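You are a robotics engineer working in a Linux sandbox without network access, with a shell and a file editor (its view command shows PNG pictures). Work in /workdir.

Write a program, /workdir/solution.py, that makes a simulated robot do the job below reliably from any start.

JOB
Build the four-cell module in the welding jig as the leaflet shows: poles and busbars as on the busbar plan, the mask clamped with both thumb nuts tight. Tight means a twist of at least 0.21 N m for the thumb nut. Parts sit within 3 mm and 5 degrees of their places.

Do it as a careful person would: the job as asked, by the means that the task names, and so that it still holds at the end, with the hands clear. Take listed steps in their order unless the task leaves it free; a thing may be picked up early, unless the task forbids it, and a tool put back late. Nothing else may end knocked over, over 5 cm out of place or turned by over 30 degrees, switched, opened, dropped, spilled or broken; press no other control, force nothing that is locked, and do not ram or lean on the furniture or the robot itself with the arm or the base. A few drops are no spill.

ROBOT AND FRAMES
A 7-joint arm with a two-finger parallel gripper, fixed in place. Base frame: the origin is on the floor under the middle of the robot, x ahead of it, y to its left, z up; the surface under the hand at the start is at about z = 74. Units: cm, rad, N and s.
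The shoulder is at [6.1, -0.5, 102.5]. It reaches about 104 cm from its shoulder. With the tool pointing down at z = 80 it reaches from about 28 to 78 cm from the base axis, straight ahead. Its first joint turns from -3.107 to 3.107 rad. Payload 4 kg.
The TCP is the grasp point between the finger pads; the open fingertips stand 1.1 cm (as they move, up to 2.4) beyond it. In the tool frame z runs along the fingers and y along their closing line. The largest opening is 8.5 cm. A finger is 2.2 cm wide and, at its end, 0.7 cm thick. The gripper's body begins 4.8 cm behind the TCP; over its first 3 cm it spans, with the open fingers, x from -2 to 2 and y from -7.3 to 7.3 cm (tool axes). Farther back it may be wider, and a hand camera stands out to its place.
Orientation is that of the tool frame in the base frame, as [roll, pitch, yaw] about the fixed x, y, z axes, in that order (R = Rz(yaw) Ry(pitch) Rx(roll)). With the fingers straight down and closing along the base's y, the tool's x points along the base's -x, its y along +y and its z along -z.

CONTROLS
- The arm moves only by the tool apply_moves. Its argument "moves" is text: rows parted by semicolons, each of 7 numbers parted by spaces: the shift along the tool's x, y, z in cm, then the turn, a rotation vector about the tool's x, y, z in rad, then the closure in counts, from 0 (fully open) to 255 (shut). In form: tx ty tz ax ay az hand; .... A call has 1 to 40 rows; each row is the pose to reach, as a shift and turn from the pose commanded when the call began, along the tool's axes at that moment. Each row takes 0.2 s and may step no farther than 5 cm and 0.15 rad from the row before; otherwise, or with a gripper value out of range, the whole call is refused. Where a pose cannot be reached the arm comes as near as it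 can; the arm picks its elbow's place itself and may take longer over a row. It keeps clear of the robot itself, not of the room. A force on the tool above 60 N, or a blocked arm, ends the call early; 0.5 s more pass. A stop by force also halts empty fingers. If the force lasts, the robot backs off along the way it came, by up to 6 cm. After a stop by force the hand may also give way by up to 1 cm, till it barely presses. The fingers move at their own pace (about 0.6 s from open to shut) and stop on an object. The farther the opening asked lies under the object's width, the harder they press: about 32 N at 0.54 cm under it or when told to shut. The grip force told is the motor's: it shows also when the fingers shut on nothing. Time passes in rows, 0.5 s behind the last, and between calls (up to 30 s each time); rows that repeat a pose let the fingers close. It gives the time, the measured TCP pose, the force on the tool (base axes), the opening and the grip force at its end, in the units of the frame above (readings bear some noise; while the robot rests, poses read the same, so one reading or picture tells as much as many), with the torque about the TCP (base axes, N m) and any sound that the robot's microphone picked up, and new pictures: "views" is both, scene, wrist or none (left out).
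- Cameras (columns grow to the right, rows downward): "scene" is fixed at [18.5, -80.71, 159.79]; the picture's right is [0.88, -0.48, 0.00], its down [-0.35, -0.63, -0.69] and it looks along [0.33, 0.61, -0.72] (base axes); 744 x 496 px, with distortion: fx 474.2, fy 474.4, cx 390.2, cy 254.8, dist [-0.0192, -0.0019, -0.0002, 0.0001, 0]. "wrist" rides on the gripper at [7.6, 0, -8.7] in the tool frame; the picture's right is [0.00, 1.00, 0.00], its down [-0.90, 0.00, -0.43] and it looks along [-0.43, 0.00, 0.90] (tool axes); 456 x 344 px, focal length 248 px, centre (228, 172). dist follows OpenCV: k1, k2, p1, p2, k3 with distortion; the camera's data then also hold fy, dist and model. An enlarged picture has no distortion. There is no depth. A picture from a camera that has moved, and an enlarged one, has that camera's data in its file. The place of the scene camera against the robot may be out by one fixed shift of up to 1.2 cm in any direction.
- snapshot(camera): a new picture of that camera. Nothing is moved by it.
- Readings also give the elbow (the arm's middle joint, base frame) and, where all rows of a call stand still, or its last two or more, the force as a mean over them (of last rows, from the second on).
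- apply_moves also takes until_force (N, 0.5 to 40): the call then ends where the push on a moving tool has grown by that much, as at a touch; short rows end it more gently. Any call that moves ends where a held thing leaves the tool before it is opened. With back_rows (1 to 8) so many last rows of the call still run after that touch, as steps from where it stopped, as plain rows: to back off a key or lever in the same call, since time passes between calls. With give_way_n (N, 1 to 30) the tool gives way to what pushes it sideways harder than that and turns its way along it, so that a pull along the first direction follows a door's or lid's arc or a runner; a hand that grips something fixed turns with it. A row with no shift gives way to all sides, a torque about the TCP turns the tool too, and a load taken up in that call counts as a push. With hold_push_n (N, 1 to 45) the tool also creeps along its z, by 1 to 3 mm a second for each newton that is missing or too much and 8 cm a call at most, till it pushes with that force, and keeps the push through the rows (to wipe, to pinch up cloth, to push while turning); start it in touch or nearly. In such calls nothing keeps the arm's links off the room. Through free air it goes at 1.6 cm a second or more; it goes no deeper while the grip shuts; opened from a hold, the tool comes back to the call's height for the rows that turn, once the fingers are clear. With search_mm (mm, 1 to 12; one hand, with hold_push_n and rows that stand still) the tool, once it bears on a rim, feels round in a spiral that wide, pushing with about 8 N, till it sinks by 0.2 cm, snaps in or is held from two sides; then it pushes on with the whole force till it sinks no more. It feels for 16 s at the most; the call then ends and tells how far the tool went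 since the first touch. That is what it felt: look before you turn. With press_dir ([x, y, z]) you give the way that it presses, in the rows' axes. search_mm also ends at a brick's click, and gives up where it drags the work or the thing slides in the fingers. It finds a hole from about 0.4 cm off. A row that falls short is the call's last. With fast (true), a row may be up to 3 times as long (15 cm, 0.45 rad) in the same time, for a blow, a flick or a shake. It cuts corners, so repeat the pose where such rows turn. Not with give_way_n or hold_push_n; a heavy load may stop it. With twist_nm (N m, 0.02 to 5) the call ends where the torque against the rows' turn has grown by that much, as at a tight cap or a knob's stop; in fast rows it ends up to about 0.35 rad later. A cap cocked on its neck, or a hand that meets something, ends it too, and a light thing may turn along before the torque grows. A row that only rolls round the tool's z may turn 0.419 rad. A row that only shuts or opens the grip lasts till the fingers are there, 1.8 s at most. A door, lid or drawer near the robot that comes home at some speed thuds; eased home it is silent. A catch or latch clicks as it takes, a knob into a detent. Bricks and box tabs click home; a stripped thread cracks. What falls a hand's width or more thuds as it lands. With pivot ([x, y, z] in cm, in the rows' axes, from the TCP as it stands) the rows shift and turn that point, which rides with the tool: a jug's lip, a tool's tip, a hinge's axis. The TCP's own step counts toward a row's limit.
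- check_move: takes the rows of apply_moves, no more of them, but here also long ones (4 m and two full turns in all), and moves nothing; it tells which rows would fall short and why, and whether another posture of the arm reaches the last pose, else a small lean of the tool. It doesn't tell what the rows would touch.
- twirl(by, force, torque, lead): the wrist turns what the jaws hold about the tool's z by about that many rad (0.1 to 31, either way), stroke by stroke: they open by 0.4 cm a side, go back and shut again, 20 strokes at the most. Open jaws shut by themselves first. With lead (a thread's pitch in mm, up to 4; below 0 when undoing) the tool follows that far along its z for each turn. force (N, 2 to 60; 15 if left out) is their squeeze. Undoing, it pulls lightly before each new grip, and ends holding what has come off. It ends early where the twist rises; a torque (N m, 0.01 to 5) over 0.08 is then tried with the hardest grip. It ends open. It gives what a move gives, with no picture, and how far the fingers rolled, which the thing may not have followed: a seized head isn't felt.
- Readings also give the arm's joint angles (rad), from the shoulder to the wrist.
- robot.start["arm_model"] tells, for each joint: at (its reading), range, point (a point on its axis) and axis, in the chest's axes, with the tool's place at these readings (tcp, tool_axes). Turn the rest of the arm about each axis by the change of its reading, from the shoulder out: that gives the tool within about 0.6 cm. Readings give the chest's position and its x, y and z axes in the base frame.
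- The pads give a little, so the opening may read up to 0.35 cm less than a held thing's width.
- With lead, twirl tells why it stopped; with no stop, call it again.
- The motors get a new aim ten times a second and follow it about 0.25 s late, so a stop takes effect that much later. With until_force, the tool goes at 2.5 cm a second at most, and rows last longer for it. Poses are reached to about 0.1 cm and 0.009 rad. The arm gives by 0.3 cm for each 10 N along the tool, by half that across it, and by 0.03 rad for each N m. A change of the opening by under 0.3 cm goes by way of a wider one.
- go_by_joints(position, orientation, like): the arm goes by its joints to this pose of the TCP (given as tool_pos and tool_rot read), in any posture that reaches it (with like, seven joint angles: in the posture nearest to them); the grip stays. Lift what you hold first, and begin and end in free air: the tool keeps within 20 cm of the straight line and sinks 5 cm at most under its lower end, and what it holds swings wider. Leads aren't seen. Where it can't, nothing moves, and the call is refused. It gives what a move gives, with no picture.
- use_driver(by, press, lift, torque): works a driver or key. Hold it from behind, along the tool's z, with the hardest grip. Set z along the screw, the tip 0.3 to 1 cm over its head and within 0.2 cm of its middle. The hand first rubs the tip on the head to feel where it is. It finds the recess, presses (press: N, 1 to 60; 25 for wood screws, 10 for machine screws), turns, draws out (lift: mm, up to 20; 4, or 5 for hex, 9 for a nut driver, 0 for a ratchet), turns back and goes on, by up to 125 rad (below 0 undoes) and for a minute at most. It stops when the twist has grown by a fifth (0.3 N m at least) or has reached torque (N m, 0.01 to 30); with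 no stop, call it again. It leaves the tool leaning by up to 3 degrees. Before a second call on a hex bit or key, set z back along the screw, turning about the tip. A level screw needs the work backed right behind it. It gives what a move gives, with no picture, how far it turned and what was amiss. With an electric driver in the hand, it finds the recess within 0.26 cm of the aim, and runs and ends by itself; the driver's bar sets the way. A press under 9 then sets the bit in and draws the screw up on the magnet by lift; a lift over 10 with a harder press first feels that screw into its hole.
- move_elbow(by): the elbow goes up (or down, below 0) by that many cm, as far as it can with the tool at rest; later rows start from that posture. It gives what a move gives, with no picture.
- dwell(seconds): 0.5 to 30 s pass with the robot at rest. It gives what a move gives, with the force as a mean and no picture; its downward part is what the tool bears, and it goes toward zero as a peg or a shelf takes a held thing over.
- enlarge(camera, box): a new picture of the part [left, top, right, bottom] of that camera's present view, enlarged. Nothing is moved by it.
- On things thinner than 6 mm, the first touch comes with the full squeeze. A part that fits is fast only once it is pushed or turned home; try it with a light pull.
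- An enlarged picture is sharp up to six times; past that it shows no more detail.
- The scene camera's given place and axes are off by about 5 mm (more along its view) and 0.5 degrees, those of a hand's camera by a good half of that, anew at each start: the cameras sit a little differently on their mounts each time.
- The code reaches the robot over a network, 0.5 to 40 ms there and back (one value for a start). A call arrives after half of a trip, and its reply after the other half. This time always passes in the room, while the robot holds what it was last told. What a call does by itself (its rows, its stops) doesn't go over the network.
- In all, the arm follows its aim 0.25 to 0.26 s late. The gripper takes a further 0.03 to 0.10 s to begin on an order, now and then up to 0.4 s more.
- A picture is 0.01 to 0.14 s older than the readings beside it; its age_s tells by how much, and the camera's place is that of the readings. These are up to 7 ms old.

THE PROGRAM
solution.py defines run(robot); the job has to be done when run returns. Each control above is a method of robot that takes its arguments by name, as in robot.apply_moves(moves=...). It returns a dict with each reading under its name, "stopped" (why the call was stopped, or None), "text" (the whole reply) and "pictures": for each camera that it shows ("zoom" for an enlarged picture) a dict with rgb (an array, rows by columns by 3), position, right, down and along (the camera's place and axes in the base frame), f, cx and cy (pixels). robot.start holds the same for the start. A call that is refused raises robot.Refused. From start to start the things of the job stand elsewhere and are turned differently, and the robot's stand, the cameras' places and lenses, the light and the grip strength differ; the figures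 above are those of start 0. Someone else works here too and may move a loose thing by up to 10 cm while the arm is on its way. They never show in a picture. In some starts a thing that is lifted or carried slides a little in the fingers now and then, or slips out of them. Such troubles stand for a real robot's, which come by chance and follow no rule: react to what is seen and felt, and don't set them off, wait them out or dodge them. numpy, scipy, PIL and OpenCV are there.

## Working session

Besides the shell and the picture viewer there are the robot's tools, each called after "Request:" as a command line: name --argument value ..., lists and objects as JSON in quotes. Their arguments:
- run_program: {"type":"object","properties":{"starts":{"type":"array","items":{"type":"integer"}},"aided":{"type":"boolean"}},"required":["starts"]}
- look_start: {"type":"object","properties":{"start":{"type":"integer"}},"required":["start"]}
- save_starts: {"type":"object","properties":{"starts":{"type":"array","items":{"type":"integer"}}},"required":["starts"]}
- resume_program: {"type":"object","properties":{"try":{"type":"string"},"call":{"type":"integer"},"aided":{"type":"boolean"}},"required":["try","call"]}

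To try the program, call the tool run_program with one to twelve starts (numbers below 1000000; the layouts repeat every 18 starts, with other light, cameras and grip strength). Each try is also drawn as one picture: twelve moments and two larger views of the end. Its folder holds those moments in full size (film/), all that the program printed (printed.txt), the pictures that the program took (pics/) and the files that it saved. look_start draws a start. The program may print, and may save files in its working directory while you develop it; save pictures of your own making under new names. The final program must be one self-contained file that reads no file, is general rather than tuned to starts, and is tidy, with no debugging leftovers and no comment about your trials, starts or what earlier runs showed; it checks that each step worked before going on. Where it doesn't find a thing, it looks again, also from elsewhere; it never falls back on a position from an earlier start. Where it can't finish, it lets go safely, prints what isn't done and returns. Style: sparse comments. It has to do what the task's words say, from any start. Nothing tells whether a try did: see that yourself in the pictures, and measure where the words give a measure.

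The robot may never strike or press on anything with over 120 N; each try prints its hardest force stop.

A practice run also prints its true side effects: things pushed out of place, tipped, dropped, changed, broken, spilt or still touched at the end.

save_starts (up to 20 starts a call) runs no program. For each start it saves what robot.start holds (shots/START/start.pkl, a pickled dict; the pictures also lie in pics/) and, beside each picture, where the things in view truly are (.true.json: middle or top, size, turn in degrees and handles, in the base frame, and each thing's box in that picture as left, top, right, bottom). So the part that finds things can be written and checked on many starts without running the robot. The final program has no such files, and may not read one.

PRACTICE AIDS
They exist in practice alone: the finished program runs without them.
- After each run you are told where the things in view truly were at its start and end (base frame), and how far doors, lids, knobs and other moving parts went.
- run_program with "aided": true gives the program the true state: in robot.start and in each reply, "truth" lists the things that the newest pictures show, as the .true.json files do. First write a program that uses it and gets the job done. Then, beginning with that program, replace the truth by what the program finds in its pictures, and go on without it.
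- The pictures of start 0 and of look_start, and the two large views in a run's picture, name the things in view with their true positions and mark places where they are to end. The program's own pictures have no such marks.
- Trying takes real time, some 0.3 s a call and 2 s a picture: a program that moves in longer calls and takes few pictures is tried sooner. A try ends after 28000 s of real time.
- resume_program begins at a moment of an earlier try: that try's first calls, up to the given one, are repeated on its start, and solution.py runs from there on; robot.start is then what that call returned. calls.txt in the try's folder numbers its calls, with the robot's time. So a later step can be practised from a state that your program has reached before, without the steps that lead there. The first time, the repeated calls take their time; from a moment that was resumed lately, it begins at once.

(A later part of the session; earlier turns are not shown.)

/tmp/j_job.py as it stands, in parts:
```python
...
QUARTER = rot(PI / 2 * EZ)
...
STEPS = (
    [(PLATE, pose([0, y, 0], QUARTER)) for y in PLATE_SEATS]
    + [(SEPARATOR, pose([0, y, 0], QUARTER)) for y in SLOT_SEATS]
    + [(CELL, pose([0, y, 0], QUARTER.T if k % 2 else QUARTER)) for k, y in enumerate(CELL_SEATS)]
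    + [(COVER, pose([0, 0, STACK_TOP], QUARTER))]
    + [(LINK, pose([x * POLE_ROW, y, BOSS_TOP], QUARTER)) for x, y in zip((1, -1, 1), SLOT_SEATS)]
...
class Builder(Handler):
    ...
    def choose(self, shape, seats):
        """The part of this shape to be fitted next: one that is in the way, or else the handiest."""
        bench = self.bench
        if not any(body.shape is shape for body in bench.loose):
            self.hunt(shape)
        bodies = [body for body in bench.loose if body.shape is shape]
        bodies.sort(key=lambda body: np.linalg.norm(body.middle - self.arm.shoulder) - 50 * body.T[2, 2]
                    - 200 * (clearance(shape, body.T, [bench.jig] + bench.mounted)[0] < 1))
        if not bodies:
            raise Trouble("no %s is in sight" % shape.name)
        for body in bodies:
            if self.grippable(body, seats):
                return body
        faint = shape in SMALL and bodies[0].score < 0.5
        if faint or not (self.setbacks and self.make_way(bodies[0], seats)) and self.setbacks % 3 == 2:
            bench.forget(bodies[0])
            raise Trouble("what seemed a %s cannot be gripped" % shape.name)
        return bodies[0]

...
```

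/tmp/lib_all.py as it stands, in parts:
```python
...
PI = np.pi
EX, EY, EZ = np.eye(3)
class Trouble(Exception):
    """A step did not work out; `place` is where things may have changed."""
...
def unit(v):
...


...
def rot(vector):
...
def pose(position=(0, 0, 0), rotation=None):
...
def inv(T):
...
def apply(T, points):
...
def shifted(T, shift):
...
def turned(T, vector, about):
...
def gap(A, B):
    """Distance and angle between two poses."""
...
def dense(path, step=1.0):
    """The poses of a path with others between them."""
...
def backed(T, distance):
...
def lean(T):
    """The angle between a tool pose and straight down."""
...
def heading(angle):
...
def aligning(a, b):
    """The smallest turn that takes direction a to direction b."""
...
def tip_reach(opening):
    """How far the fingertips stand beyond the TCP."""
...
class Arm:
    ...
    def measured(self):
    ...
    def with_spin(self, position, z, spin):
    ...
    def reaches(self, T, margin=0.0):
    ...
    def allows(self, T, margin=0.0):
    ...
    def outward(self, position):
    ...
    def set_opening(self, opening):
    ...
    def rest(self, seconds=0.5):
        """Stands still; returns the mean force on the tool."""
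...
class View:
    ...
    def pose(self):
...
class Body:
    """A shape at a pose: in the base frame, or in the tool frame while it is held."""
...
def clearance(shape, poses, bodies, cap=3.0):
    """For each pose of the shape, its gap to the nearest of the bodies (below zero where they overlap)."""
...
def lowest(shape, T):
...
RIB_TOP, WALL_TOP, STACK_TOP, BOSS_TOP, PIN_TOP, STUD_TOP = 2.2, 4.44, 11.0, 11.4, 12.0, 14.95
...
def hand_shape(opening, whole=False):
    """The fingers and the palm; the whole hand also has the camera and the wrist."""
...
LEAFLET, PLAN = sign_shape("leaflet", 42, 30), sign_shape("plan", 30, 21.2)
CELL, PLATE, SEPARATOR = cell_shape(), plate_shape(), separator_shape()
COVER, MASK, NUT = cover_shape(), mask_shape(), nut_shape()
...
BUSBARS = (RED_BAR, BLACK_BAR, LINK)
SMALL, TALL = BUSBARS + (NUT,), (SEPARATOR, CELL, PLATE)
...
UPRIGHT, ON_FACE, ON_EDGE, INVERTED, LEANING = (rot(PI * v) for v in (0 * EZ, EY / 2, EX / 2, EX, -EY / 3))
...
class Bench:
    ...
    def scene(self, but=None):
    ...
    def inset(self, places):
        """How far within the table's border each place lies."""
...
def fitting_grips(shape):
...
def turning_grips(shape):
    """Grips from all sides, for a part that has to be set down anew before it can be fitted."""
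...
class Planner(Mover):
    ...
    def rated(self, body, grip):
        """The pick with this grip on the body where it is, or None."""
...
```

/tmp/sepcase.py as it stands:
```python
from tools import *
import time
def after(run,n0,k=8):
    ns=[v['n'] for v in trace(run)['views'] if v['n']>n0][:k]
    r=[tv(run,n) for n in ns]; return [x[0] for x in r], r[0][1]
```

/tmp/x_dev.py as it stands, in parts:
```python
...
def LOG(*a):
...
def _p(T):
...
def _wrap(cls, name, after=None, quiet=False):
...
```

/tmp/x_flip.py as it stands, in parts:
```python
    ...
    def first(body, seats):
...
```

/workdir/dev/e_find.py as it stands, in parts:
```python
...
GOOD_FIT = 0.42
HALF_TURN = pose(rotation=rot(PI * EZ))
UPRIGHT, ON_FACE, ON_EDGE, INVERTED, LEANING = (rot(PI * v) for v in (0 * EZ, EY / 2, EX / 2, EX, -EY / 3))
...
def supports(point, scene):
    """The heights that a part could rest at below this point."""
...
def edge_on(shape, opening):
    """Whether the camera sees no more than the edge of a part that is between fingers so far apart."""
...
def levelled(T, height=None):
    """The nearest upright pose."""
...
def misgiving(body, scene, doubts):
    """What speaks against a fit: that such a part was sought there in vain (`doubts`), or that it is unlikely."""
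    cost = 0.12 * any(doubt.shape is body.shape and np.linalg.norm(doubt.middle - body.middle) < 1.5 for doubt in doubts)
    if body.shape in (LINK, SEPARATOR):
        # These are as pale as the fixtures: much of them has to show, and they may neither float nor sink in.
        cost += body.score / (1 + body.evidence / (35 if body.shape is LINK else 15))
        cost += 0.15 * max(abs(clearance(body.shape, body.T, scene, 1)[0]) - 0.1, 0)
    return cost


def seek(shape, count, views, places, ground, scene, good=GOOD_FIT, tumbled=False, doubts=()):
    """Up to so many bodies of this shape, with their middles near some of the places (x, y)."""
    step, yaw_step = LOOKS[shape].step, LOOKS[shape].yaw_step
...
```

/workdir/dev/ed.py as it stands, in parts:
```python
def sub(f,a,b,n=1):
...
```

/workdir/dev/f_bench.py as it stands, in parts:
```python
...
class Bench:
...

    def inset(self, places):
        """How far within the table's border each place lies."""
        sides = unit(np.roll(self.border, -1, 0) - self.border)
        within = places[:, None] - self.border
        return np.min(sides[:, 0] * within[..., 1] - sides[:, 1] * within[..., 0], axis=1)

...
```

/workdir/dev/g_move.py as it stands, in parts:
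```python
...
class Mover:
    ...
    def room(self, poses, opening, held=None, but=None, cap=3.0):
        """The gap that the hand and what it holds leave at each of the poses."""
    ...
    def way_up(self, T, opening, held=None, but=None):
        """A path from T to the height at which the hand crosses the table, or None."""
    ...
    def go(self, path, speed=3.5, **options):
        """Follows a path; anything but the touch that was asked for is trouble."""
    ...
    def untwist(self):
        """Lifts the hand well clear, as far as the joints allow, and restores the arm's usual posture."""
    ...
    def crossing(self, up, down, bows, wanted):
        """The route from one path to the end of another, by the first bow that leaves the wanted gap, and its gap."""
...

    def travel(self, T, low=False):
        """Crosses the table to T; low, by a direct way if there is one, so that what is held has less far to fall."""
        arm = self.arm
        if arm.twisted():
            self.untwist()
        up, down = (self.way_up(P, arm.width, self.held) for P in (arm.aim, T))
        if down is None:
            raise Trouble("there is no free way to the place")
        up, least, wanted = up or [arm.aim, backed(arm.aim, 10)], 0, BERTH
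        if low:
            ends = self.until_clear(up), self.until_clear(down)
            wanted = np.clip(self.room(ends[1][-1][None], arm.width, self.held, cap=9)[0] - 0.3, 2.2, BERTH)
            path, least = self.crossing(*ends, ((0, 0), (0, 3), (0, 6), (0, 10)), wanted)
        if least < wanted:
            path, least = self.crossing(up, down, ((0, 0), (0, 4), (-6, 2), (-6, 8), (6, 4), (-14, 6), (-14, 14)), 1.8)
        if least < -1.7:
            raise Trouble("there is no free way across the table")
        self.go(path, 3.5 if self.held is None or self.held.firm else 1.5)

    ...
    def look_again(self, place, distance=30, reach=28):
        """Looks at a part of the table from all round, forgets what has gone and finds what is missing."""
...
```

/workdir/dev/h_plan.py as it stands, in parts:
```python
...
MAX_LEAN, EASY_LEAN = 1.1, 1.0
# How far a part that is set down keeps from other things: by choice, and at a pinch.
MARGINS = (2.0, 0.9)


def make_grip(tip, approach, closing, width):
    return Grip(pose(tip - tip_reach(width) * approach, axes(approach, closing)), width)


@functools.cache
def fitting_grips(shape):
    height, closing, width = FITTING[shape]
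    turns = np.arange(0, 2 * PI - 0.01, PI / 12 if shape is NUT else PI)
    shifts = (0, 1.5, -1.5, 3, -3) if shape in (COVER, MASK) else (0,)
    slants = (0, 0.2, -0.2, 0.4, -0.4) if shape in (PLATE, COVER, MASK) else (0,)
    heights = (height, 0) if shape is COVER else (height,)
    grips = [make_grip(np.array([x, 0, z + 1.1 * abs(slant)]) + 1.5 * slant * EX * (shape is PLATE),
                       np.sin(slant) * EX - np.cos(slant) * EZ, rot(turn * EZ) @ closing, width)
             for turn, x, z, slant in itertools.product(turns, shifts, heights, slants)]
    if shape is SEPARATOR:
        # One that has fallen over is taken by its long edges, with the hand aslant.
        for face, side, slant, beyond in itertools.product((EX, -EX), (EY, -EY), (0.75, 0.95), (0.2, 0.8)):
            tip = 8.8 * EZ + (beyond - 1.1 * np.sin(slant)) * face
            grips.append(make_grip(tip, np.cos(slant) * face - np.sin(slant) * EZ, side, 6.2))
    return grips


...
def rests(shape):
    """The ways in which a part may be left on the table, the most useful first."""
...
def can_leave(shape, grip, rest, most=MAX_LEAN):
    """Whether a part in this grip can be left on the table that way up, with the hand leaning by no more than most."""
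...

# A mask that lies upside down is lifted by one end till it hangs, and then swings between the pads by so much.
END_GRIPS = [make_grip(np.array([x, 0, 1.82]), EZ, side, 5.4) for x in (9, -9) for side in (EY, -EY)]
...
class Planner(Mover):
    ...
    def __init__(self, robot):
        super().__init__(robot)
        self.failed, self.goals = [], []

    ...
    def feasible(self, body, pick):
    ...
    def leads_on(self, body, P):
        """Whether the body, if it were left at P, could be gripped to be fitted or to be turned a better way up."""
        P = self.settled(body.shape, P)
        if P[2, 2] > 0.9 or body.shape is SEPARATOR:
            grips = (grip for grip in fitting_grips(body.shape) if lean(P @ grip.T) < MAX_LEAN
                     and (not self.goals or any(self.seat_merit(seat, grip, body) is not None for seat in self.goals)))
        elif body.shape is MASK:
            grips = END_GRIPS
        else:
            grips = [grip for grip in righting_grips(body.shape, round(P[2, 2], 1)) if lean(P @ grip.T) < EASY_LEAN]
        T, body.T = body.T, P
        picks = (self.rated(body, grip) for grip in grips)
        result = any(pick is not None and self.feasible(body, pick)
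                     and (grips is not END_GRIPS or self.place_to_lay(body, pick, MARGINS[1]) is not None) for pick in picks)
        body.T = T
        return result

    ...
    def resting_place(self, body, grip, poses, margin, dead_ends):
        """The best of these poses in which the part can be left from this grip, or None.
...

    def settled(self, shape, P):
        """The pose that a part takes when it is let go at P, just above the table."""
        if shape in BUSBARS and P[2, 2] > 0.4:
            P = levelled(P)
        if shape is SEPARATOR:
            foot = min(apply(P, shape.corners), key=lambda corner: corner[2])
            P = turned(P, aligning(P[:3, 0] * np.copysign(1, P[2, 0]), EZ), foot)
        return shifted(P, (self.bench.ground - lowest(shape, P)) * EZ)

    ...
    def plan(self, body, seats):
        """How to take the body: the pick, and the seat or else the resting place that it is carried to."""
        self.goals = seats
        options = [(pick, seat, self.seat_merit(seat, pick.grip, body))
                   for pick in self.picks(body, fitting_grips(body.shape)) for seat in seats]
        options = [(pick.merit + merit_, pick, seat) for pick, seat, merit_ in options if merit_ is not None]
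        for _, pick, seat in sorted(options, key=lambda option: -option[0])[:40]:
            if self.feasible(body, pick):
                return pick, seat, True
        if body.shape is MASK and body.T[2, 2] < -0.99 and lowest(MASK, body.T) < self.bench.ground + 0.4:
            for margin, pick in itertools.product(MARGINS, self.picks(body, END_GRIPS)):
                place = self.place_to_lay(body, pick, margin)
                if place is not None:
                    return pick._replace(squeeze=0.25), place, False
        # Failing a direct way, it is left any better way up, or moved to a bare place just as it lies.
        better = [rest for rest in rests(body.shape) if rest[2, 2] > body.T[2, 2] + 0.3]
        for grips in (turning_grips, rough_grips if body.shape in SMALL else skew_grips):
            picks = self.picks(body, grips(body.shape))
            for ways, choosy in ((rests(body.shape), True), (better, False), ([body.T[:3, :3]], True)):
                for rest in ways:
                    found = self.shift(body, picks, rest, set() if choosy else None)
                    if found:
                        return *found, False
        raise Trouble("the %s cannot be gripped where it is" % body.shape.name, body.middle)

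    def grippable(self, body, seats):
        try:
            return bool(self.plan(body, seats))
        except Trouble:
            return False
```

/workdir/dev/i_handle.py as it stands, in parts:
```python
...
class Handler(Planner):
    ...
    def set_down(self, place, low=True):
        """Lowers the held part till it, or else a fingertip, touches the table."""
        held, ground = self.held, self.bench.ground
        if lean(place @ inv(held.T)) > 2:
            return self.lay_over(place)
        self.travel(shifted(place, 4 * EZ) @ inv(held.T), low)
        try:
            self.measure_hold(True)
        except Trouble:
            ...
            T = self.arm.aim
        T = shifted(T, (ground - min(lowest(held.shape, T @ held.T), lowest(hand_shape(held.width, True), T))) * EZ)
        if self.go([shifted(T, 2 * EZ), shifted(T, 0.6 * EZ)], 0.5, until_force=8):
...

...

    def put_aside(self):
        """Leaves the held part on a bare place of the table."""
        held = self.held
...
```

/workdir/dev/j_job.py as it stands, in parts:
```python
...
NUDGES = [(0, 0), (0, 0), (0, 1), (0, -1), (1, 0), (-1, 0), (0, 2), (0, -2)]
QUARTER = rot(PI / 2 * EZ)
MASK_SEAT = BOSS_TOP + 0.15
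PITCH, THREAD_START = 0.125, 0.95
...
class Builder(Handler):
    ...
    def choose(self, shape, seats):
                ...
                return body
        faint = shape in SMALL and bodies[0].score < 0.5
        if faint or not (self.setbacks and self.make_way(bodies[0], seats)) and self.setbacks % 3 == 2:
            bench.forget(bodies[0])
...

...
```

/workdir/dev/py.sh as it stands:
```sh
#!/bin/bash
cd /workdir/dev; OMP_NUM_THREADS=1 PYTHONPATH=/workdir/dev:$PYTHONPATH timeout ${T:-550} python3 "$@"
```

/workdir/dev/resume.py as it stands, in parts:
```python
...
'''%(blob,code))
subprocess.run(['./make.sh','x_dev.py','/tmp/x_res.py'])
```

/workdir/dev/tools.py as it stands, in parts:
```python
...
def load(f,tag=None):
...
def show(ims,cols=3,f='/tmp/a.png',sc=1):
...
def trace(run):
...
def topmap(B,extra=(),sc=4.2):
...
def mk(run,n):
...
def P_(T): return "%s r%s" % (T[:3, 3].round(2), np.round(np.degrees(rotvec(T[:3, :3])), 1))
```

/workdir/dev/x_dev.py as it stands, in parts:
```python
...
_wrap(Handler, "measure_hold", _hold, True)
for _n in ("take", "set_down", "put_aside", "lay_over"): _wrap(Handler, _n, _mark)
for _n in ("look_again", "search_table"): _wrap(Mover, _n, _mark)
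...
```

```bash
cd /workdir/dev; cat > /tmp/e1.py <<'E'
from ed import sub
sub('h_plan.py','''    grips = [make_grip(np.array([x, 0, z + 1.1 * abs(slant)]) + 1.5 * slant * EX * (shape is PLATE),
                       np.sin(slant) * EX - np.cos(slant) * EZ, rot(turn * EZ) @ closing, width)
             for turn, x, z, slant in itertools.product(turns, shifts, heights, slants)]
    if shape is SEPARATOR:
        # One that has fallen over is taken by its long edges, with the hand aslant.
        for face, side, slant, beyond in itertools.product((EX, -EX), (EY, -EY), (0.75, 0.95), (0.2, 0.8)):
            tip = 8.8 * EZ + (beyond - 1.1 * np.sin(slant)) * face
            grips.append(make_grip(tip, np.cos(slant) * face - np.sin(slant) * EZ, side, 6.2))
    return grips
''','''    return [make_grip(np.array([x, 0, z + 1.1 * abs(slant)]) + 1.5 * slant * EX * (shape is PLATE),
                      np.sin(slant) * EX - np.cos(slant) * EZ, rot(turn * EZ) @ closing, width)
            for turn, x, z, slant in itertools.product(turns, shifts, heights, slants)]
''')
sub('h_plan.py','''MARGINS = (2.0, 0.9)
''','''MARGINS = (2.0, 0.9)
# A separator that has fallen over is leant between two ribs of the rack, where its top can be gripped. These are
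# the gaps' middles and half widths, and how much steeper than it comes to rest it is put in.
RIB_GAPS, STEEPER = ((6.0, 0.73), (3.5, 1.27), (8.5, 1.27)), 0.2
UPENDED = pose(SEPARATOR.high[2] * EZ, INVERTED)
''')
sub('h_plan.py','''        if P[2, 2] > 0.9 or body.shape is SEPARATOR:
''','''        if P[2, 2] > (0.5 if body.shape is SEPARATOR else 0.9):
''')
sub('h_plan.py','''    def settled(self, shape, P):
        """The pose that a part takes when it is let go at P, just above the table."""
        if shape in BUSBARS and P[2, 2] > 0.4:
            P = levelled(P)
        if shape is SEPARATOR:
''','''    def leaning_poses(self, steeper=0.0):
        """The poses of a separator between two ribs of the rack, either end and either face up."""
        poses = []
        for (y, half), side in itertools.product(RIB_GAPS, (1, -1)):
            slant = np.arctan2(2 * half - 0.24, RIB_TOP) - steeper
            foot = [6, y - side * (half - 0.12 - 1.7 * steeper), 0.15 * np.sin(slant)]
            P = self.bench.rack.T @ pose(foot, rot(-side * slant * EX) @ QUARTER)
            poses += [P, P @ HALF_TURN, P @ UPENDED, P @ UPENDED @ HALF_TURN]
        return np.array(poses)

    def prop_up(self, body, picks):
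        """The best of the picks in which a separator can be leant in the rack, and the pose for it; or None."""
        poses, dead_ends = self.leaning_poses(STEEPER), set()
        others = [other for other in self.bench.loose if other is not body]
        poses = poses[np.minimum(*(clearance(SEPARATOR, P, others) for P in (poses, self.leaning_poses()))) > 0.5]
        for pick in sorted(picks, key=lambda pick: lean(poses @ pick.grip.T).min(initial=PI) ** 2 - pick.merit)[:80]:
            place = self.resting_place(body, pick.grip, poses[lean(poses @ pick.grip.T) < MAX_LEAN], MARGINS[1], dead_ends)
            if place is not None and self.feasible(body, pick):
                return pick, place
        return None

    def settled(self, shape, P):
        """The pose that a part takes when it is let go at P, just above what it is to rest on."""
        if shape in BUSBARS and P[2, 2] > 0.4:
            P = levelled(P)
        if shape is SEPARATOR:
            misses = [np.dot(gap(P, other), (1, 5)) for other in self.leaning_poses(STEEPER)]
            if min(misses) < 3:
                P = self.leaning_poses()[np.argmin(misses)]
                return P if P[2, 2] > 0 else P @ UPENDED
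''')
sub('h_plan.py','''        better = [rest for rest in rests(body.shape) if rest[2, 2] > body.T[2, 2] + 0.3]
        for grips in (turning_grips, rough_grips if body.shape in SMALL else skew_grips):
            picks = self.picks(body, grips(body.shape))
''','''        better = [rest for rest in rests(body.shape) if rest[2, 2] > body.T[2, 2] + 0.3 and body.shape is not SEPARATOR]
        for grips in (turning_grips, rough_grips if body.shape in SMALL else skew_grips):
            picks = self.picks(body, grips(body.shape))
            found = body.shape is SEPARATOR and self.prop_up(body, picks)
            if found:
                return *found, False
''')
sub('h_plan.py','''        except Trouble:
            return False
''','''        except Trouble:
            return False

    def slides(self, body, normal):
        """The shifts by which the body could be slid to a barer place, the best first."""
        bench, shape = self.bench, body.shape
        others = [other for other in bench.scene(body) if other is not bench.table]
        flat = turned(body.T, aligning(normal, EZ), body.middle)
        flat = shifted(flat, (bench.ground - lowest(shape, flat)) * EZ)
        options = []
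        for length, angle in itertools.product((4, 7, 11, 15, 19), np.arange(0, 2 * PI - 0.01, PI / 8)):
            shift, lifted = length * heading(angle), shifted(body.T, 0.15 * EZ)
            gaps, end = clearance(shape, dense([lifted, shifted(lifted, shift)]), others), (body.middle + shift)[:2]
            if gaps.min() > min(gaps[0], 0) - 0.05 and bench.inset(end[None])[0] > shape.radius + 2:
                stretch = max(abs(np.linalg.norm(end - self.arm.shoulder[:2]) - 48) - 14, 0)
                options.append((0.1 * length + 0.2 * stretch - clearance(shape, shifted(flat, shift), others, 4)[0], shift))
        return [shift for _, shift in sorted(options, key=lambda option: option[0])[:12]]

    def plan_slide(self, body):
        """For a large part that lies on its face: the pose in which the shut fingers press on it, and the shift."""
        arm, shape = self.arm, body.shape
        size = shape.high - shape.low
        thin, short, long = (body.T[:3, k] * size[k] for k in np.argsort(size))
        thin *= np.sign(thin[2])
        if shape in SMALL or unit(thin)[2] < 0.7:
            return None
        spots = [thin / 2 + a * short + b * long for a in (0, 0.25, -0.25) for b in (0, 0.3, -0.3)]
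        for shift in self.slides(body, unit(thin)):
            options = []
            for spot, tilt, way, spin in itertools.product(spots, (0.01, 0.3, 0.7), (arm.outward(body.middle), -unit(shift)),
                                                           np.arange(-3, 4) * 0.78):
                T = arm.with_spin(body.middle + spot, unit(tilt * way - EZ), spin)
                T = shifted(backed(T, tip_reach(0)), np.abs(T[2, :2]) @ (1.1, 0.7) * EZ)
                options.append((2 * tilt + 0.1 * abs(spin) + 0.3 * np.linalg.norm(spot) - 0.2 * spot @ unit(shift), T))
            poses = np.array([T for _, T in sorted(options, key=lambda option: option[0])])
            for share in np.linspace(0, 1, 8):
                poses = poses[self.room(pose(share * shift + 0.6 * EZ) @ poses, 0, but=body) > 0.5]
            for T in poses:
                ends = [shifted(T, share * shift + 2 * EZ) for share in (0, 1)]
                if all(arm.allows(P, 1) and self.way_up(P, 0, but=body) for P in ends):
                    return T, shift
        return None
''')
sub('j_job.py','QUARTER = rot(PI / 2 * EZ)\n','')
sub('e_find.py','HALF_TURN = pose(rotation=rot(PI * EZ))','QUARTER, HALF_TURN = rot(PI / 2 * EZ), pose(rotation=rot(PI * EZ))')
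sub('e_find.py','''        cost += 0.15 * max(abs(clearance(body.shape, body.T, scene, 1)[0]) - 0.1, 0)
''','''        cost += 0.15 * max(abs(clearance(body.shape, body.T, scene, 1)[0]) - 0.1, 0)
        # The drawings on a sign and the foot behind it look much like them.
        for sign in (other for other in scene if other.shape in (LEAFLET, PLAN)):
            _, y, z = apply(inv(sign.T), body.middle)
            cost += 0.3 * (abs(y) < sign.shape.high[1] + 1 and z < 0.6)
''')
sub('i_handle.py','''        """Lowers the held part till it, or else a fingertip, touches the table."""
        held, ground = self.held, self.bench.ground
''','''        """Lowers the held part till it, or else a fingertip, touches what it is to rest on."""
        held = self.held
        floor = max(supports(apply(place, held.shape.middle), self.bench.fixtures))
''')
sub('i_handle.py','T = shifted(T, (ground - min(lowest(held.shape, T @ held.T), lowest(hand','T = shifted(T, (floor - min(lowest(held.shape, T @ held.T), lowest(hand')
sub('i_handle.py','''    def put_aside(self):
''','''    def slide_clear(self, body):
        """Draws a part that cannot be gripped to a barer place, with the fingertips on its face, if there is a way."""
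        arm, found = self.arm, self.plan_slide(body)
        if found is None:
            return False
        T, shift = found
        arm.set_opening(0)
        self.travel(shifted(T, 2 * EZ))
        self.go([shifted(T, -0.8 * EZ)], 0.2, until_force=3)
        self.go([shifted(arm.aim, shift)], 0.5, hold_push_n=7, press_dir=(-arm.aim[2, :3]).tolist())
        arm.aim = arm.measured()
        self.go([shifted(arm.aim, 3 * EZ)], 0.8, until_force=20)
        body.T = shifted(body.T, shift)
        self.look_again(body.middle)
        return True

    def put_aside(self):
''')
sub('j_job.py','''        faint = shape in SMALL and bodies[0].score < 0.5
''','''        if (self.setbacks % 3 == 1 or shape is SEPARATOR) and bodies[0].score > 0.5 and self.slide_clear(bodies[0]):
            raise Trouble("the %s had to be slid clear" % shape.name)
        faint = shape in SMALL and bodies[0].score < 0.5
''')
sub('g_move.py','''    def travel(self, T, low=False):
''','''    def side_way(self, T):
        """A low route that takes an upright separator round the taller things, and to T edge first; or None."""
        arm = self.arm
        for side in sorted((T[:3, 0], -T[:3, 0]), key=lambda side: side @ (T - arm.aim)[:3, 3]):
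            up, down = [arm.aim, shifted(arm.aim, 2 * EZ)], [T, shifted(T, 8.5 * side)]
            path, least = self.crossing(up, down, ((0, 0), (2, 0), (-2, 0), (4, 0), (-4, 0)), 1.5)
            if least >= 1.5 and arm.reaches(down[1]) and self.room(dense(down), arm.width, self.held).min() > 1.5:
                return path
        return None

    def travel(self, T, low=False):
''')
sub('g_move.py','''            self.untwist()
        up, down = (self.way_up''','''            self.untwist()
        path = low and edge_on(self.held.shape, self.held.width) and lean(T) < 0.1 and self.side_way(T)
        if path:
            self.go(path, 2.5)
            return
        up, down = (self.way_up''')
sub('x_dev.py','''for _n in ("take", "set_down",''','''_wrap(Mover, "side_way", lambda m, r, T: LOG("side way", r and len(r)), True)
_wrap(Planner, "plan_slide", lambda m, r, b: LOG("plan slide", r and (_p(inv(b.T) @ r[0]), "lean %.2f" % lean(r[0]), r[1])), True)
for _n in ("slide_clear", "take", "set_down",''')
E
PYTHONPATH=/workdir/dev:$PYTHONPATH python /tmp/e1.py
cat > /tmp/r2.py <<'E'
from sepcase import *
TT=pickle.load(open('/tmp/septrue.pkl','rb'))
def chain(m,b,name):
    seats=m.seats(*STEPS[len(m.bench.mounted)])
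    for k in range(4):
        t=time.time()
        try:
            p,g,f=m.plan(b,seats)
            print(name,f,'w',p.grip.width,'open',p.opening,'tip',apply(p.grip.T,tip_reach(p.grip.width)*EZ),'lean %.2f %.2f'%(lean(b.T@p.grip.T),lean(g@p.grip.T)),'merit %.2f'%p.merit,P_(inv(m.bench.rack.T)@g),'%.1f'%(time.time()-t))
            if f: break
            b.T=m.settled(SEPARATOR,g)
        except Trouble as e:
            t1=time.time(); r=m.plan_slide(b); print(name,e,P_(inv(m.bench.jig.T)@b.T),b.score,r and (P_(inv(b.T)@r[0]),lean(r[0]),r[1]),'%.1f %.1f'%(t1-t,time.time()-t1))
            if not r: break
            b.T=m.settled(SEPARATOR,shifted(b.T,r[1]))
for run,n in (('031_start144',148),('031_start146',206)):
    m=mk(run,n); b=Body(SEPARATOR,TT[run]); m.bench.loose.append(b); m.held=None; chain(m,b,run)
for run,n in (('032_start144',183),('032_start144',217),('032_start144',320),('032_start145',243),('032_start146',187),('032_start151',210),('032_start138',181),('032_start152',339)):
    m=mk(run,n); m.held=None
    for b in [b for b in m.bench.loose if b.shape is SEPARATOR and b.T[2,2]<.9]: chain(m,b,run)
E
./py.sh /tmp/r2.py
```

```text
031_start144 the separator cannot be gripped where it is [-1.31 14.31  3.04] r[88.4 31.5 49.1] 0.0 None 1.3 0.0
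031_start146 False w 0.3 open 1.8 tip [0.    1.351 1.749] lean 0.86 0.83 merit 1.72 [6.   8.69 9.39] r[ 117.8 -117.8   18.2] 0.6
031_start146 True w 0.3 open 2.5 tip [0.  0.  7.6] lean 0.51 0.00 merit 2.15 [  2.47 -33.07   0.42] r[ -0.    0.  -90.1] 0.1
032_start144 False w 6.2 open 8.4 tip [-0.092  0.     5.462] lean 0.18 0.39 merit 2.18 [-12.01 -13.57  -0.64] r[ 69.4  69.2 -69.4] 2.0
032_start144 False w 6.2 open 8.4 tip [-0.098  0.     5.48 ] lean 0.20 0.20 merit 1.75 [ -7.12 -18.48  -0.64] r[-127.2    0.1  127.2] 1.2
032_start144 False w 6.2 open 8.4 tip [-0.098  0.     5.48 ] lean 0.20 0.20 merit 1.84 [ -7.12 -18.48  -0.64] r[-127.2    0.1  127.2] 0.3
032_start144 False w 6.2 open 8.4 tip [-0.098  0.     5.48 ] lean 0.20 0.20 merit 1.84 [ -7.12 -18.48  -0.64] r[-127.2    0.1  127.2] 0.3
032_start144 False w 6.2 open 7.7 tip [-0.098  0.     3.52 ] lean 0.20 0.20 merit 1.74 [-12.03 -23.37  -0.64] r[-69.2  69.4  69.2] 0.9
032_start144 False w 6.2 open 8.4 tip [-0.098  0.     3.52 ] lean 0.20 0.20 merit 1.74 [-12.03 -23.37  -0.64] r[-69.2  69.4  69.2] 1.3
032_start144 False w 6.2 open 8.4 tip [-0.098  0.     3.52 ] lean 0.20 0.20 merit 1.74 [-12.03 -23.37  -0.64] r[-69.2  69.4  69.2] 1.3
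032_start144 False w 6.2 open 8.4 tip [-0.098  0.     3.52 ] lean 0.20 0.20 merit 1.74 [-12.03 -23.37  -0.64] r[-69.2  69.4  69.2] 1.3
032_start144 False w 6.2 open 8.4 tip [-0.416  0.     5.222] lean 0.59 0.37 merit 2.17 [ 6.   -1.28  8.13] r[-107.4  107.4   33.7] 0.9
032_start144 True w 0.3 open 2.5 tip [0.  0.  7.6] lean 0.81 0.00 merit 1.79 [  2.48 -33.02   0.41] r[ -0.    0.  -90.1] 0.1
032_start145 the separator cannot be gripped where it is [19.96  4.12 -0.3 ] r[-75.2  58.3  56.1] 0.8705395821774864 None 0.5 0.7
032_start146 the separator cannot be gripped where it is [-7.76 -5.39  0.05] r[-87.4  54.4  71.5] 0.7710870532027865 ('[-2.92 -0.34  9.06] r[146.9  34.2  84.5]', np.float64(0.6107259643892086), array([-2.679,  6.467,  0.   ])) 0.3 0.3
032_start146 False w 6.2 open 8.4 tip [-0.416  0.     7.278] lean 0.59 0.68 merit 1.43 [6.   5.73 0.05] r[-13.8  13.8  89.2] 0.5
032_start146 True w 0.3 open 2.5 tip [0.  0.  7.6] lean 0.51 0.00 merit 2.15 [  2.48 -29.98   0.41] r[ 0.   0.  89.9] 0.1
032_start151 the separator cannot be gripped where it is [20.47 17.74 -0.91] r[-74.9  67.   75.6] 0.6896664147681091 ('[-2.6   0.08  4.87] r[-38.2  83.6 -41.5]', np.float64(0.009999666686650274), array([-3.696, -1.531,  0.   ])) 0.2 0.3
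032_start151 False w 6.2 open 8.4 tip [-0.416  0.     5.222] lean 0.59 0.37 merit 2.13 [ 6.   -1.28  8.13] r[-107.4  107.4   33.7] 1.0
032_start151 True w 0.3 open 2.5 tip [0.  0.  7.6] lean 0.81 0.00 merit 1.77 [  2.52 -33.04   0.4 ] r[ -0.   0. -90.] 0.1
032_start138 the separator cannot be gripped where it is [ 8.83  7.03 -0.38] r[-72.1  73.4  86.3] 0.7180493996932775 ('[-2.73 -0.85  4.22] r[ -62.8   61.2 -102.5]', np.float64(0.29145679447786693), array([-0., -4.,  0.])) 0.7 0.2
032_start138 the separator cannot be gripped where it is [ 8.73  3.01 -1.04] r[-77.5  63.6  77.4] 0.7180493996932775 ('[-2.6  -1.57  1.95] r[-95.5  46.7 -95.7]', np.float64(0.009999666686650274), array([ 6.467, -2.679,  0.   ])) 0.7 0.3
032_start138 False w 6.2 open 8.4 tip [-0.098  0.     1.22 ] lean 0.20 0.20 merit 1.33 [ 23.9  -24.49  -0.64] r[-127.3    0.1  127.2] 0.8
032_start138 False w 6.2 open 8.4 tip [-0.098  0.     5.48 ] lean 0.20 0.20 merit 1.80 [ 21.98 -53.39  -0.63] r[-69.3  69.3  69.2] 0.2
032_start152 the separator cannot be gripped where it is [ 8.58 11.    0.14] r[-105.9   35.7  105.9] 0.5241091651078141 ('[-2.6   0.02  1.98] r[-36.9  84.9 -37.3]', np.float64(0.009999666686650274), array([ 7.778, -7.778,  0.   ])) 0.5 0.2
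032_start152 False w 6.2 open 8.4 tip [-0.098  0.     5.48 ] lean 0.20 0.20 merit 1.78 [ 16.93 -29.03  -0.65] r[-85.5  57.2  85.5] 1.0
032_start152 False w 6.2 open 8.4 tip [-0.098  0.     5.48 ] lean 0.20 0.20 merit 1.74 [ 16.93 -29.03  -0.65] r[-85.5  57.2  85.5] 1.3
032_start152 False w 6.2 open 8.4 tip [-0.098  0.     5.48 ] lean 0.20 0.20 merit 1.74 [ 16.93 -29.03  -0.65] r[-85.5  57.2  85.5] 1.3
```

```bash
cd /workdir/dev; cat > /tmp/r3.py <<'E'
from sepcase import *
TT=pickle.load(open('/tmp/septrue.pkl','rb'))
ims=[]
for run,n in (('032_start144',217),('032_start138',181),('032_start152',339),('032_start145',243)):
    m=mk(run,n); m.held=None
    b=[b for b in m.bench.loose if b.shape is SEPARATOR and b.T[2,2]<.9][0]
    ims.append(topmap(m.bench,sc=3.6)); print(run,P_(m.bench.rack.T),m.bench.fixtures[-1].T[:3,3])
    for P in m.leaning_poses()[::4]:
        b.T=P; o=[]
        for g in fitting_grips(SEPARATOR):
            T=P@g.T; p=m.rated(b,g)
            o.append((m.arm.reaches(T,.3),round(m.arm.spin(T),1),[(x.shape.name,round(c,1)) for x in m.bench.scene(b) for c in [clearance(hand_shape(2.5,True),[T,backed(T,3.4)],[x]).min()] if c<.5],p is not None and m.feasible(b,p)))
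        print('  ',P_(inv(m.bench.rack.T)@P),str(o).replace('np.float64',''))
m=mk('031_start144',148); b=Body(SEPARATOR,TT['031_start144']); m.bench.loose.append(b); ims.append(topmap(m.bench,sc=3.6))
ps=m.picks(b,turning_grips(SEPARATOR)); print(len(ps),[(p.grip.width,round(p.merit,1),m.feasible(b,p)) for p in ps][:10], b.T)
show(ims,3)
E
./py.sh /tmp/r3.py
```

```text
032_start144 [58.48 23.99 74.84] r[ 0.  -0.   0.1] [ 0.  58.5 74. ]
   [6.   5.39 0.07] r[-22.7  22.7  87.9] [(False, (2.6), [], False), (False, (-0.6), [], False)]
   [6.   6.61 0.07] r[ 22.7 -22.7  87.9] [(True, (-3.0), [('separator', (-1.1))], False), (True, (0.2), [('separator', (-1.1))], False)]
   [6.   2.35 0.11] r[-36.2  36.2  84.6] [(False, (2.6), [('wall', (-6.9))], False), (False, (-0.6), [('wall', (-6.9))], False)]
   [6.   4.65 0.11] r[ 36.2 -36.2  84.6] [(True, (-2.5), [('separator', (-1.4))], False), (True, (0.6), [('separator', (-1.4))], False)]
   [6.   7.35 0.11] r[-36.2  36.2  84.6] [(False, (2.5), [('wall', (-11.9))], False), (False, (-0.6), [('wall', (-11.9))], False)]
   [6.   9.65 0.11] r[ 36.2 -36.2  84.6] [(True, (-2.6), [('separator', (-1.9))], False), (True, (0.6), [('separator', (-1.9))], False)]
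032_start138 [48.48 28.97 74.79] r[0. 0. 0.] [ 0.  62.5 74. ]
   [6.   5.39 0.07] r[-22.7  22.7  87.9] [(False, (2.4), [('wall', (-0.0))], False), (False, (-0.8), [('wall', (-0.0))], False)]
   [6.   6.61 0.07] r[ 22.7 -22.7  87.9] [(True, (-2.9), [('separator', (-1.1))], False), (True, (0.2), [('separator', (-1.1))], False)]
   [6.   2.35 0.11] r[-36.2  36.2  84.6] [(False, (2.4), [('wall', (-7.9))], False), (False, (-0.7), [('wall', (-7.9))], False)]
   [6.   4.65 0.11] r[ 36.2 -36.2  84.6] [(True, (-2.3), [('separator', (-1.4))], False), (True, (0.8), [('separator', (-1.4))], False)]
   [6.   7.35 0.11] r[-36.2  36.2  84.6] [(False, (2.4), [('wall', (-12.9))], False), (False, (-0.7), [('wall', (-12.9))], False)]
   [6.   9.65 0.11] r[ 36.2 -36.2  84.6] [(True, (-2.4), [('separator', (-2.0))], False), (True, (0.8), [('separator', (-2.0))], False)]
032_start152 [58.43 28.99 74.79] r[ 0. -0.  0.] [ 0.  63.5 74. ]
   [6.   5.39 0.07] r[-22.7  22.7  87.9] [(False, (2.5), [], False), (False, (-0.6), [], False)]
   [6.   6.61 0.07] r[ 22.7 -22.7  87.9] [(True, (-3.1), [], False), (True, (0.1), [], True)]
   [6.   2.35 0.11] r[-36.2  36.2  84.6] [(False, (2.5), [('wall', (-6.9))], False), (False, (-0.6), [('wall', (-6.9))], False)]
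   [6.   4.65 0.11] r[ 36.2 -36.2  84.6] [(True, (-2.6), [], True), (True, (0.6), [], True)]
   [6.   7.35 0.11] r[-36.2  36.2  84.6] [(False, (2.5), [('wall', (-11.9))], False), (False, (-0.7), [('wall', (-11.9))], False)]
   [6.   9.65 0.11] r[ 36.2 -36.2  84.6] [(True, (-2.6), [('cell', (0.3))], True), (True, (0.5), [], True)]
032_start145 [58.46 18.96 74.78] r[-0. -0.  0.] [ 0.  53.5 74. ]
   [6.   5.39 0.07] r[-22.7  22.7  87.9] [(False, (2.6), [], False), (False, (-0.5), [], False)]
   [6.   6.61 0.07] r[ 22.7 -22.7  87.9] [(True, (-2.9), [], False), (True, (0.2), [], True)]
   [6.   2.35 0.11] r[-36.2  36.2  84.6] [(False, (2.6), [('wall', (-6.9))], False), (False, (-0.5), [('wall', (-6.9))], False)]
   [6.   4.65 0.11] r[ 36.2 -36.2  84.6] [(True, (-2.5), [('cell', (0.3))], True), (True, (0.6), [], True)]
   [6.   7.35 0.11] r[-36.2  36.2  84.6] [(False, (2.6), [('wall', (-11.9))], False), (False, (-0.6), [('wall', (-11.9))], False)]
   [6.   9.65 0.11] r[ 36.2 -36.2  84.6] [(True, (-2.5), [], True), (True, (0.6), [], True)]
0 [] [[ 0.613 -0.129  0.78  59.699]
 [ 0.763 -0.162 -0.626  8.353]
 [ 0.207  0.978 -0.001 78.256]
 [ 0.     0.     0.     1.   ]]
```

View /tmp/a.png

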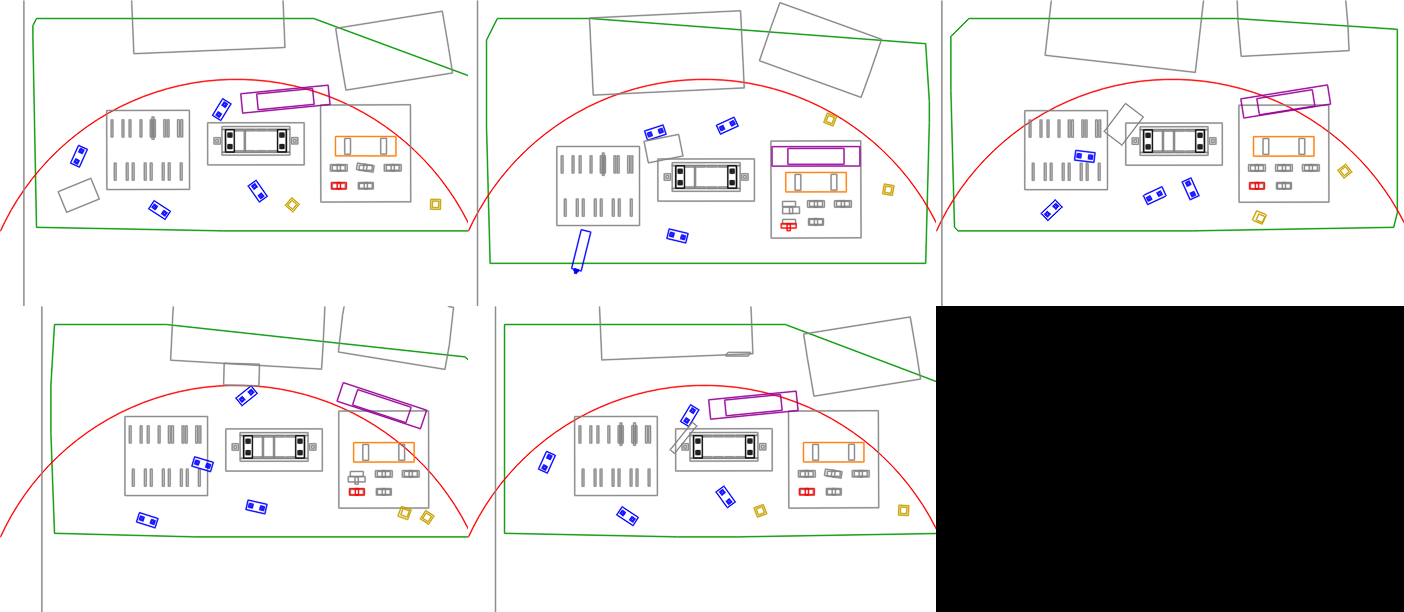

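```bash
cd /workdir/dev; cat > /tmp/e2.py <<'E'
from ed import sub
sub('h_plan.py','''# the gaps' middles and half widths, and how much steeper than it comes to rest it is put in.
RIB_GAPS, STEEPER = ((6.0, 0.73), (3.5, 1.27), (8.5, 1.27)), 0.2
''','''# the gaps (x, y and half width), and how much steeper than it comes to rest it is put in.
RIB_GAPS = [(6, 6, 0.73), (6, -7, 1.2), (6, -3.2, 1.2), (6, 3.5, 1.27)] + [(-6, y, 0.58) for y in (-5, 0, 5)]
STEEPER = 0.2
''')
sub('h_plan.py','''        for (y, half), side in itertools.product(RIB_GAPS, (1, -1)):''','''        for (x, y, half), side in itertools.product(RIB_GAPS, (1, -1)):''')
sub('h_plan.py','foot = [6, y - side','foot = [x, y - side')
s=open('h_plan.py').read()
a=s.index('    def prop_up('); b=s.index('    def settled(')
s=s[:a]+'''    def place_to_lean(self, body, grip):
        """Where a separator in this grip can be leant in the rack, or None."""
        key = grip.T.tobytes()
        if key not in self.leanings:
            poses = self.leaning_poses(STEEPER)
            poses = poses[lean(poses @ grip.T) < MAX_LEAN]
            poses = poses[clearance(SEPARATOR, poses, [other for other in self.bench.loose if other is not body]) > 1]
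            self.leanings[key] = self.resting_place(body, grip, poses, MARGINS[1], set())
        return self.leanings[key]

'''+s[b:]
open('h_plan.py','w').write(s)
sub('h_plan.py','''            found = body.shape is SEPARATOR and self.prop_up(body, picks)
            if found:
                return *found, False
''','''            for pick in sorted(picks, key=lambda pick: -pick.merit) if body.shape is SEPARATOR else ():
                place = self.place_to_lean(body, pick.grip)
                if place is not None and self.feasible(body, pick):
                    return pick, place, False
''')
sub('h_plan.py','''        better = [rest for rest in rests(body.shape) if rest[2, 2] > body.T[2, 2] + 0.3 and body.shape is not SEPARATOR]
''','''        better = [rest for rest in rests(body.shape) if rest[2, 2] > body.T[2, 2] + 0.3]
        if body.shape is SEPARATOR:
            better = rests(SEPARATOR) * self.bench.in_the_way(body)
''')
sub('h_plan.py','''        self.goals = seats
''','''        self.goals, self.leanings = seats, {}
''')
sub('h_plan.py','self.failed, self.goals = [], []','self.failed, self.goals, self.leanings = [], [], {}')
sub('h_plan.py','''        elif body.shape is MASK:
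            grips = END_GRIPS
''','''        elif body.shape is MASK:
            grips = END_GRIPS
        elif body.shape is SEPARATOR:
            grips = (grip for grip in face_grips() if lean(P @ grip.T) < EASY_LEAN and self.place_to_lean(body, grip) is not None)
''')
sub('h_plan.py','''# A mask that lies upside down''','''@functools.cache
def face_grips():
    """The grips in which a separator that lies flat can be taken."""
    return [grip for grip in turning_grips(SEPARATOR) if any(can_leave(SEPARATOR, grip, rest) for rest in (ON_FACE, ON_FACE.T))]


# A mask that lies upside down''')
sub('f_bench.py','''    def inset(self''','''    def in_the_way(self, body):
        return bool(clearance(body.shape, body.T, [self.jig] + self.mounted)[0] < 1)

    def inset(self''')
sub('j_job.py','''                    - 200 * (clearance(shape, body.T, [bench.jig] + bench.mounted)[0] < 1))''','''                    - 200 * bench.in_the_way(body))''')
E
PYTHONPATH=/workdir/dev:$PYTHONPATH python /tmp/e2.py; ./py.sh /tmp/r2.py
cat > /tmp/r4.py <<'E'
from sepcase import *
TT=pickle.load(open('/tmp/septrue.pkl','rb'))
m=mk('031_start144',148); b=Body(SEPARATOR,TT['031_start144']); m.held=None
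m.bench.loose=[x for x in m.bench.loose if not(x.shape is CELL and np.linalg.norm(x.middle-b.middle)<10)]+[b]
print(m.grippable(b,m.seats(*STEPS[3])))
# side ways
import re
for d in sorted(glob.glob('/workdir/runs/03[01]_start*')):
    run=d.split('/')[-1]; L=open(d+'/trace.txt').read().split('\n'); out=[]; step=None
    for l in L:
        if 'STEP' in l: step=int(l.split()[3])
        if ' hover' in l and 'TROUBLE' not in l and step in (2,3,4):
            n=int(l.split()[1][1:]); m=mk(run,n)
            if m.held is None: continue
            seat=min(m.seats(*STEPS[step]),key=lambda s:gap(s,m.arm.aim@m.held.T)[1]); T=shifted(seat,(WALL_TOP+3.5)*EZ)@inv(m.held.T)
            m.arm.reply=dict(width=.3,**{'joint angles':[0]*6+[m.arm.spin(m.arm.aim)]})
            p=m.side_way(T); out.append(None if not p else round(float((p[-2]-T)[0,3])))
    print(run[-3:],out,end='; ')
E
./py.sh /tmp/r4.py
```

```text
031_start144 the separator cannot be gripped where it is [-1.31 14.31  3.04] r[88.4 31.5 49.1] 0.0 None 1.3 0.0
031_start146 False w 0.3 open 1.8 tip [0.    1.351 1.749] lean 0.86 0.83 merit 1.72 [6.   8.69 9.39] r[ 117.8 -117.8   18.2] 0.7
031_start146 True w 0.3 open 2.5 tip [0.  0.  7.6] lean 0.51 0.00 merit 2.15 [  2.47 -33.07   0.42] r[ -0.    0.  -90.1] 0.1
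032_start144 False w 6.2 open 8.4 tip [0.647 0.    5.768] lean 0.18 0.98 merit 2.35 [-6.    1.79  9.64] r[121.4 121.4 -11.9] 1.3
032_start144 True w 0.3 open 2.5 tip [0.  0.  7.6] lean 0.40 0.00 merit 2.26 [  2.48 -29.94   0.41] r[ 0.   0.  89.9] 0.1
032_start144 False w 6.2 open 7.2 tip [-0.416  0.     3.222] lean 0.59 0.79 merit 1.00 [-6.   -3.21  9.64] r[121.4 121.4 -11.9] 0.9
032_start144 True w 0.3 open 2.5 tip [0.  0.  7.6] lean 0.40 0.00 merit 2.26 [  2.48 -29.94   0.41] r[ 0.   0.  89.9] 0.1
032_start144 False w 6.2 open 8.4 tip [-0.416  0.     5.222] lean 0.59 0.79 merit 2.17 [-6.   -3.21  9.64] r[121.4 121.4 -11.9] 1.0
032_start144 True w 0.3 open 2.5 tip [0.  0.  7.6] lean 0.40 0.00 merit 2.26 [  2.48 -33.02   0.41] r[ 0.   0.  89.9] 0.1
032_start145 the separator cannot be gripped where it is [19.96  4.12 -0.3 ] r[-75.2  58.3  56.1] 0.8705395821774864 None 0.5 0.7
032_start146 the separator cannot be gripped where it is [-7.76 -5.39  0.05] r[-87.4  54.4  71.5] 0.7710870532027865 ('[-2.92 -0.34  9.06] r[146.9  34.2  84.5]', np.float64(0.6107259643892086), array([-2.679,  6.467,  0.   ])) 0.3 0.3
032_start146 False w 6.2 open 8.4 tip [-0.416  0.     7.278] lean 0.59 0.68 merit 1.43 [6.   5.73 0.05] r[-13.8  13.8  89.2] 0.5
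032_start146 True w 0.3 open 2.5 tip [0.  0.  7.6] lean 0.51 0.00 merit 2.15 [  2.48 -29.98   0.41] r[ 0.   0.  89.9] 0.1
032_start151 the separator cannot be gripped where it is [20.47 17.74 -0.91] r[-74.9  67.   75.6] 0.6896664147681091 ('[-2.6   0.08  4.87] r[-38.2  83.6 -41.5]', np.float64(0.009999666686650274), array([-3.696, -1.531,  0.   ])) 0.2 0.3
032_start151 False w 6.2 open 8.4 tip [-0.416  0.     5.222] lean 0.59 0.41 merit 2.13 [ 6.  -2.4  8.3] r[108.5 108.5 -32.2] 0.9
032_start151 True w 0.3 open 2.5 tip [0.  0.  7.6] lean 0.78 0.00 merit 1.82 [  2.52 -33.04   0.4 ] r[ 0.  0. 90.] 0.1
032_start138 the separator cannot be gripped where it is [ 8.83  7.03 -0.38] r[-72.1  73.4  86.3] 0.7180493996932775 ('[-2.73 -0.85  4.22] r[ -62.8   61.2 -102.5]', np.float64(0.29145679447786693), array([-0., -4.,  0.])) 0.7 0.2
032_start138 the separator cannot be gripped where it is [ 8.73  3.01 -1.04] r[-77.5  63.6  77.4] 0.7180493996932775 ('[-2.6  -1.57  1.95] r[-95.5  46.7 -95.7]', np.float64(0.009999666686650274), array([ 6.467, -2.679,  0.   ])) 0.7 0.3
032_start138 False w 6.2 open 8.4 tip [-0.098  0.     1.22 ] lean 0.20 0.20 merit 1.33 [ 26.51 -46.62  -0.63] r[ 115.    22.8 -114.9] 13.0
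032_start138 False w 6.2 open 8.4 tip [-0.416  0.     3.778] lean 0.59 0.79 merit 2.02 [-6.   -5.12  0.03] r[-8.8  8.8 89.7] 0.7
032_start152 the separator cannot be gripped where it is [ 8.58 11.    0.14] r[-105.9   35.7  105.9] 0.5241091651078141 ('[-2.6   0.02  1.98] r[-36.9  84.9 -37.3]', np.float64(0.009999666686650274), array([ 7.778, -7.778,  0.   ])) 0.4 0.3
032_start152 False w 6.2 open 8.4 tip [-0.098  0.     5.48 ] lean 0.20 0.20 merit 1.78 [-7.01 20.51 -0.65] r[-127.3    0.1  127.3] 11.7
032_start152 False w 6.2 open 8.4 tip [-0.416  0.     8.878] lean 0.59 0.37 merit 0.72 [6.   4.31 0.09] r[ 27.3  27.3 -87. ] 2.0
032_start152 True w 0.3 open 2.5 tip [0.  0.  7.6] lean 0.81 0.00 merit 1.79 [  2.51 -33.05   0.4 ] r[  0.  -0. -90.] 0.1
True
132 [None, 8, 8]; 133 [None, 8, 8]; 134 [8, 8, 8]; 135 [None, 8, 8]; 136 [None, None, None]; 137 [8, 8, 8]; 138 [None, None, None]; 139 [None, 8, 8]; 140 [8, 8, None]; 141 [None, 8, None]; 142 [8, None, None]; 143 [None, None, None]; 144 [None, None, None]; 145 [None, None, None]; 146 [8, 8, 8]; 147 [None, 8, 8]; 148 [8, 8, None]; 149 [None, None, None]; 150 [None, 8, 8]; 151 [None, 8, 8]; 152 [8, 8, 8]; 153 [None, 8, 8]; 154 [None, None, None]; 155 [8, 8, 8]; 
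```

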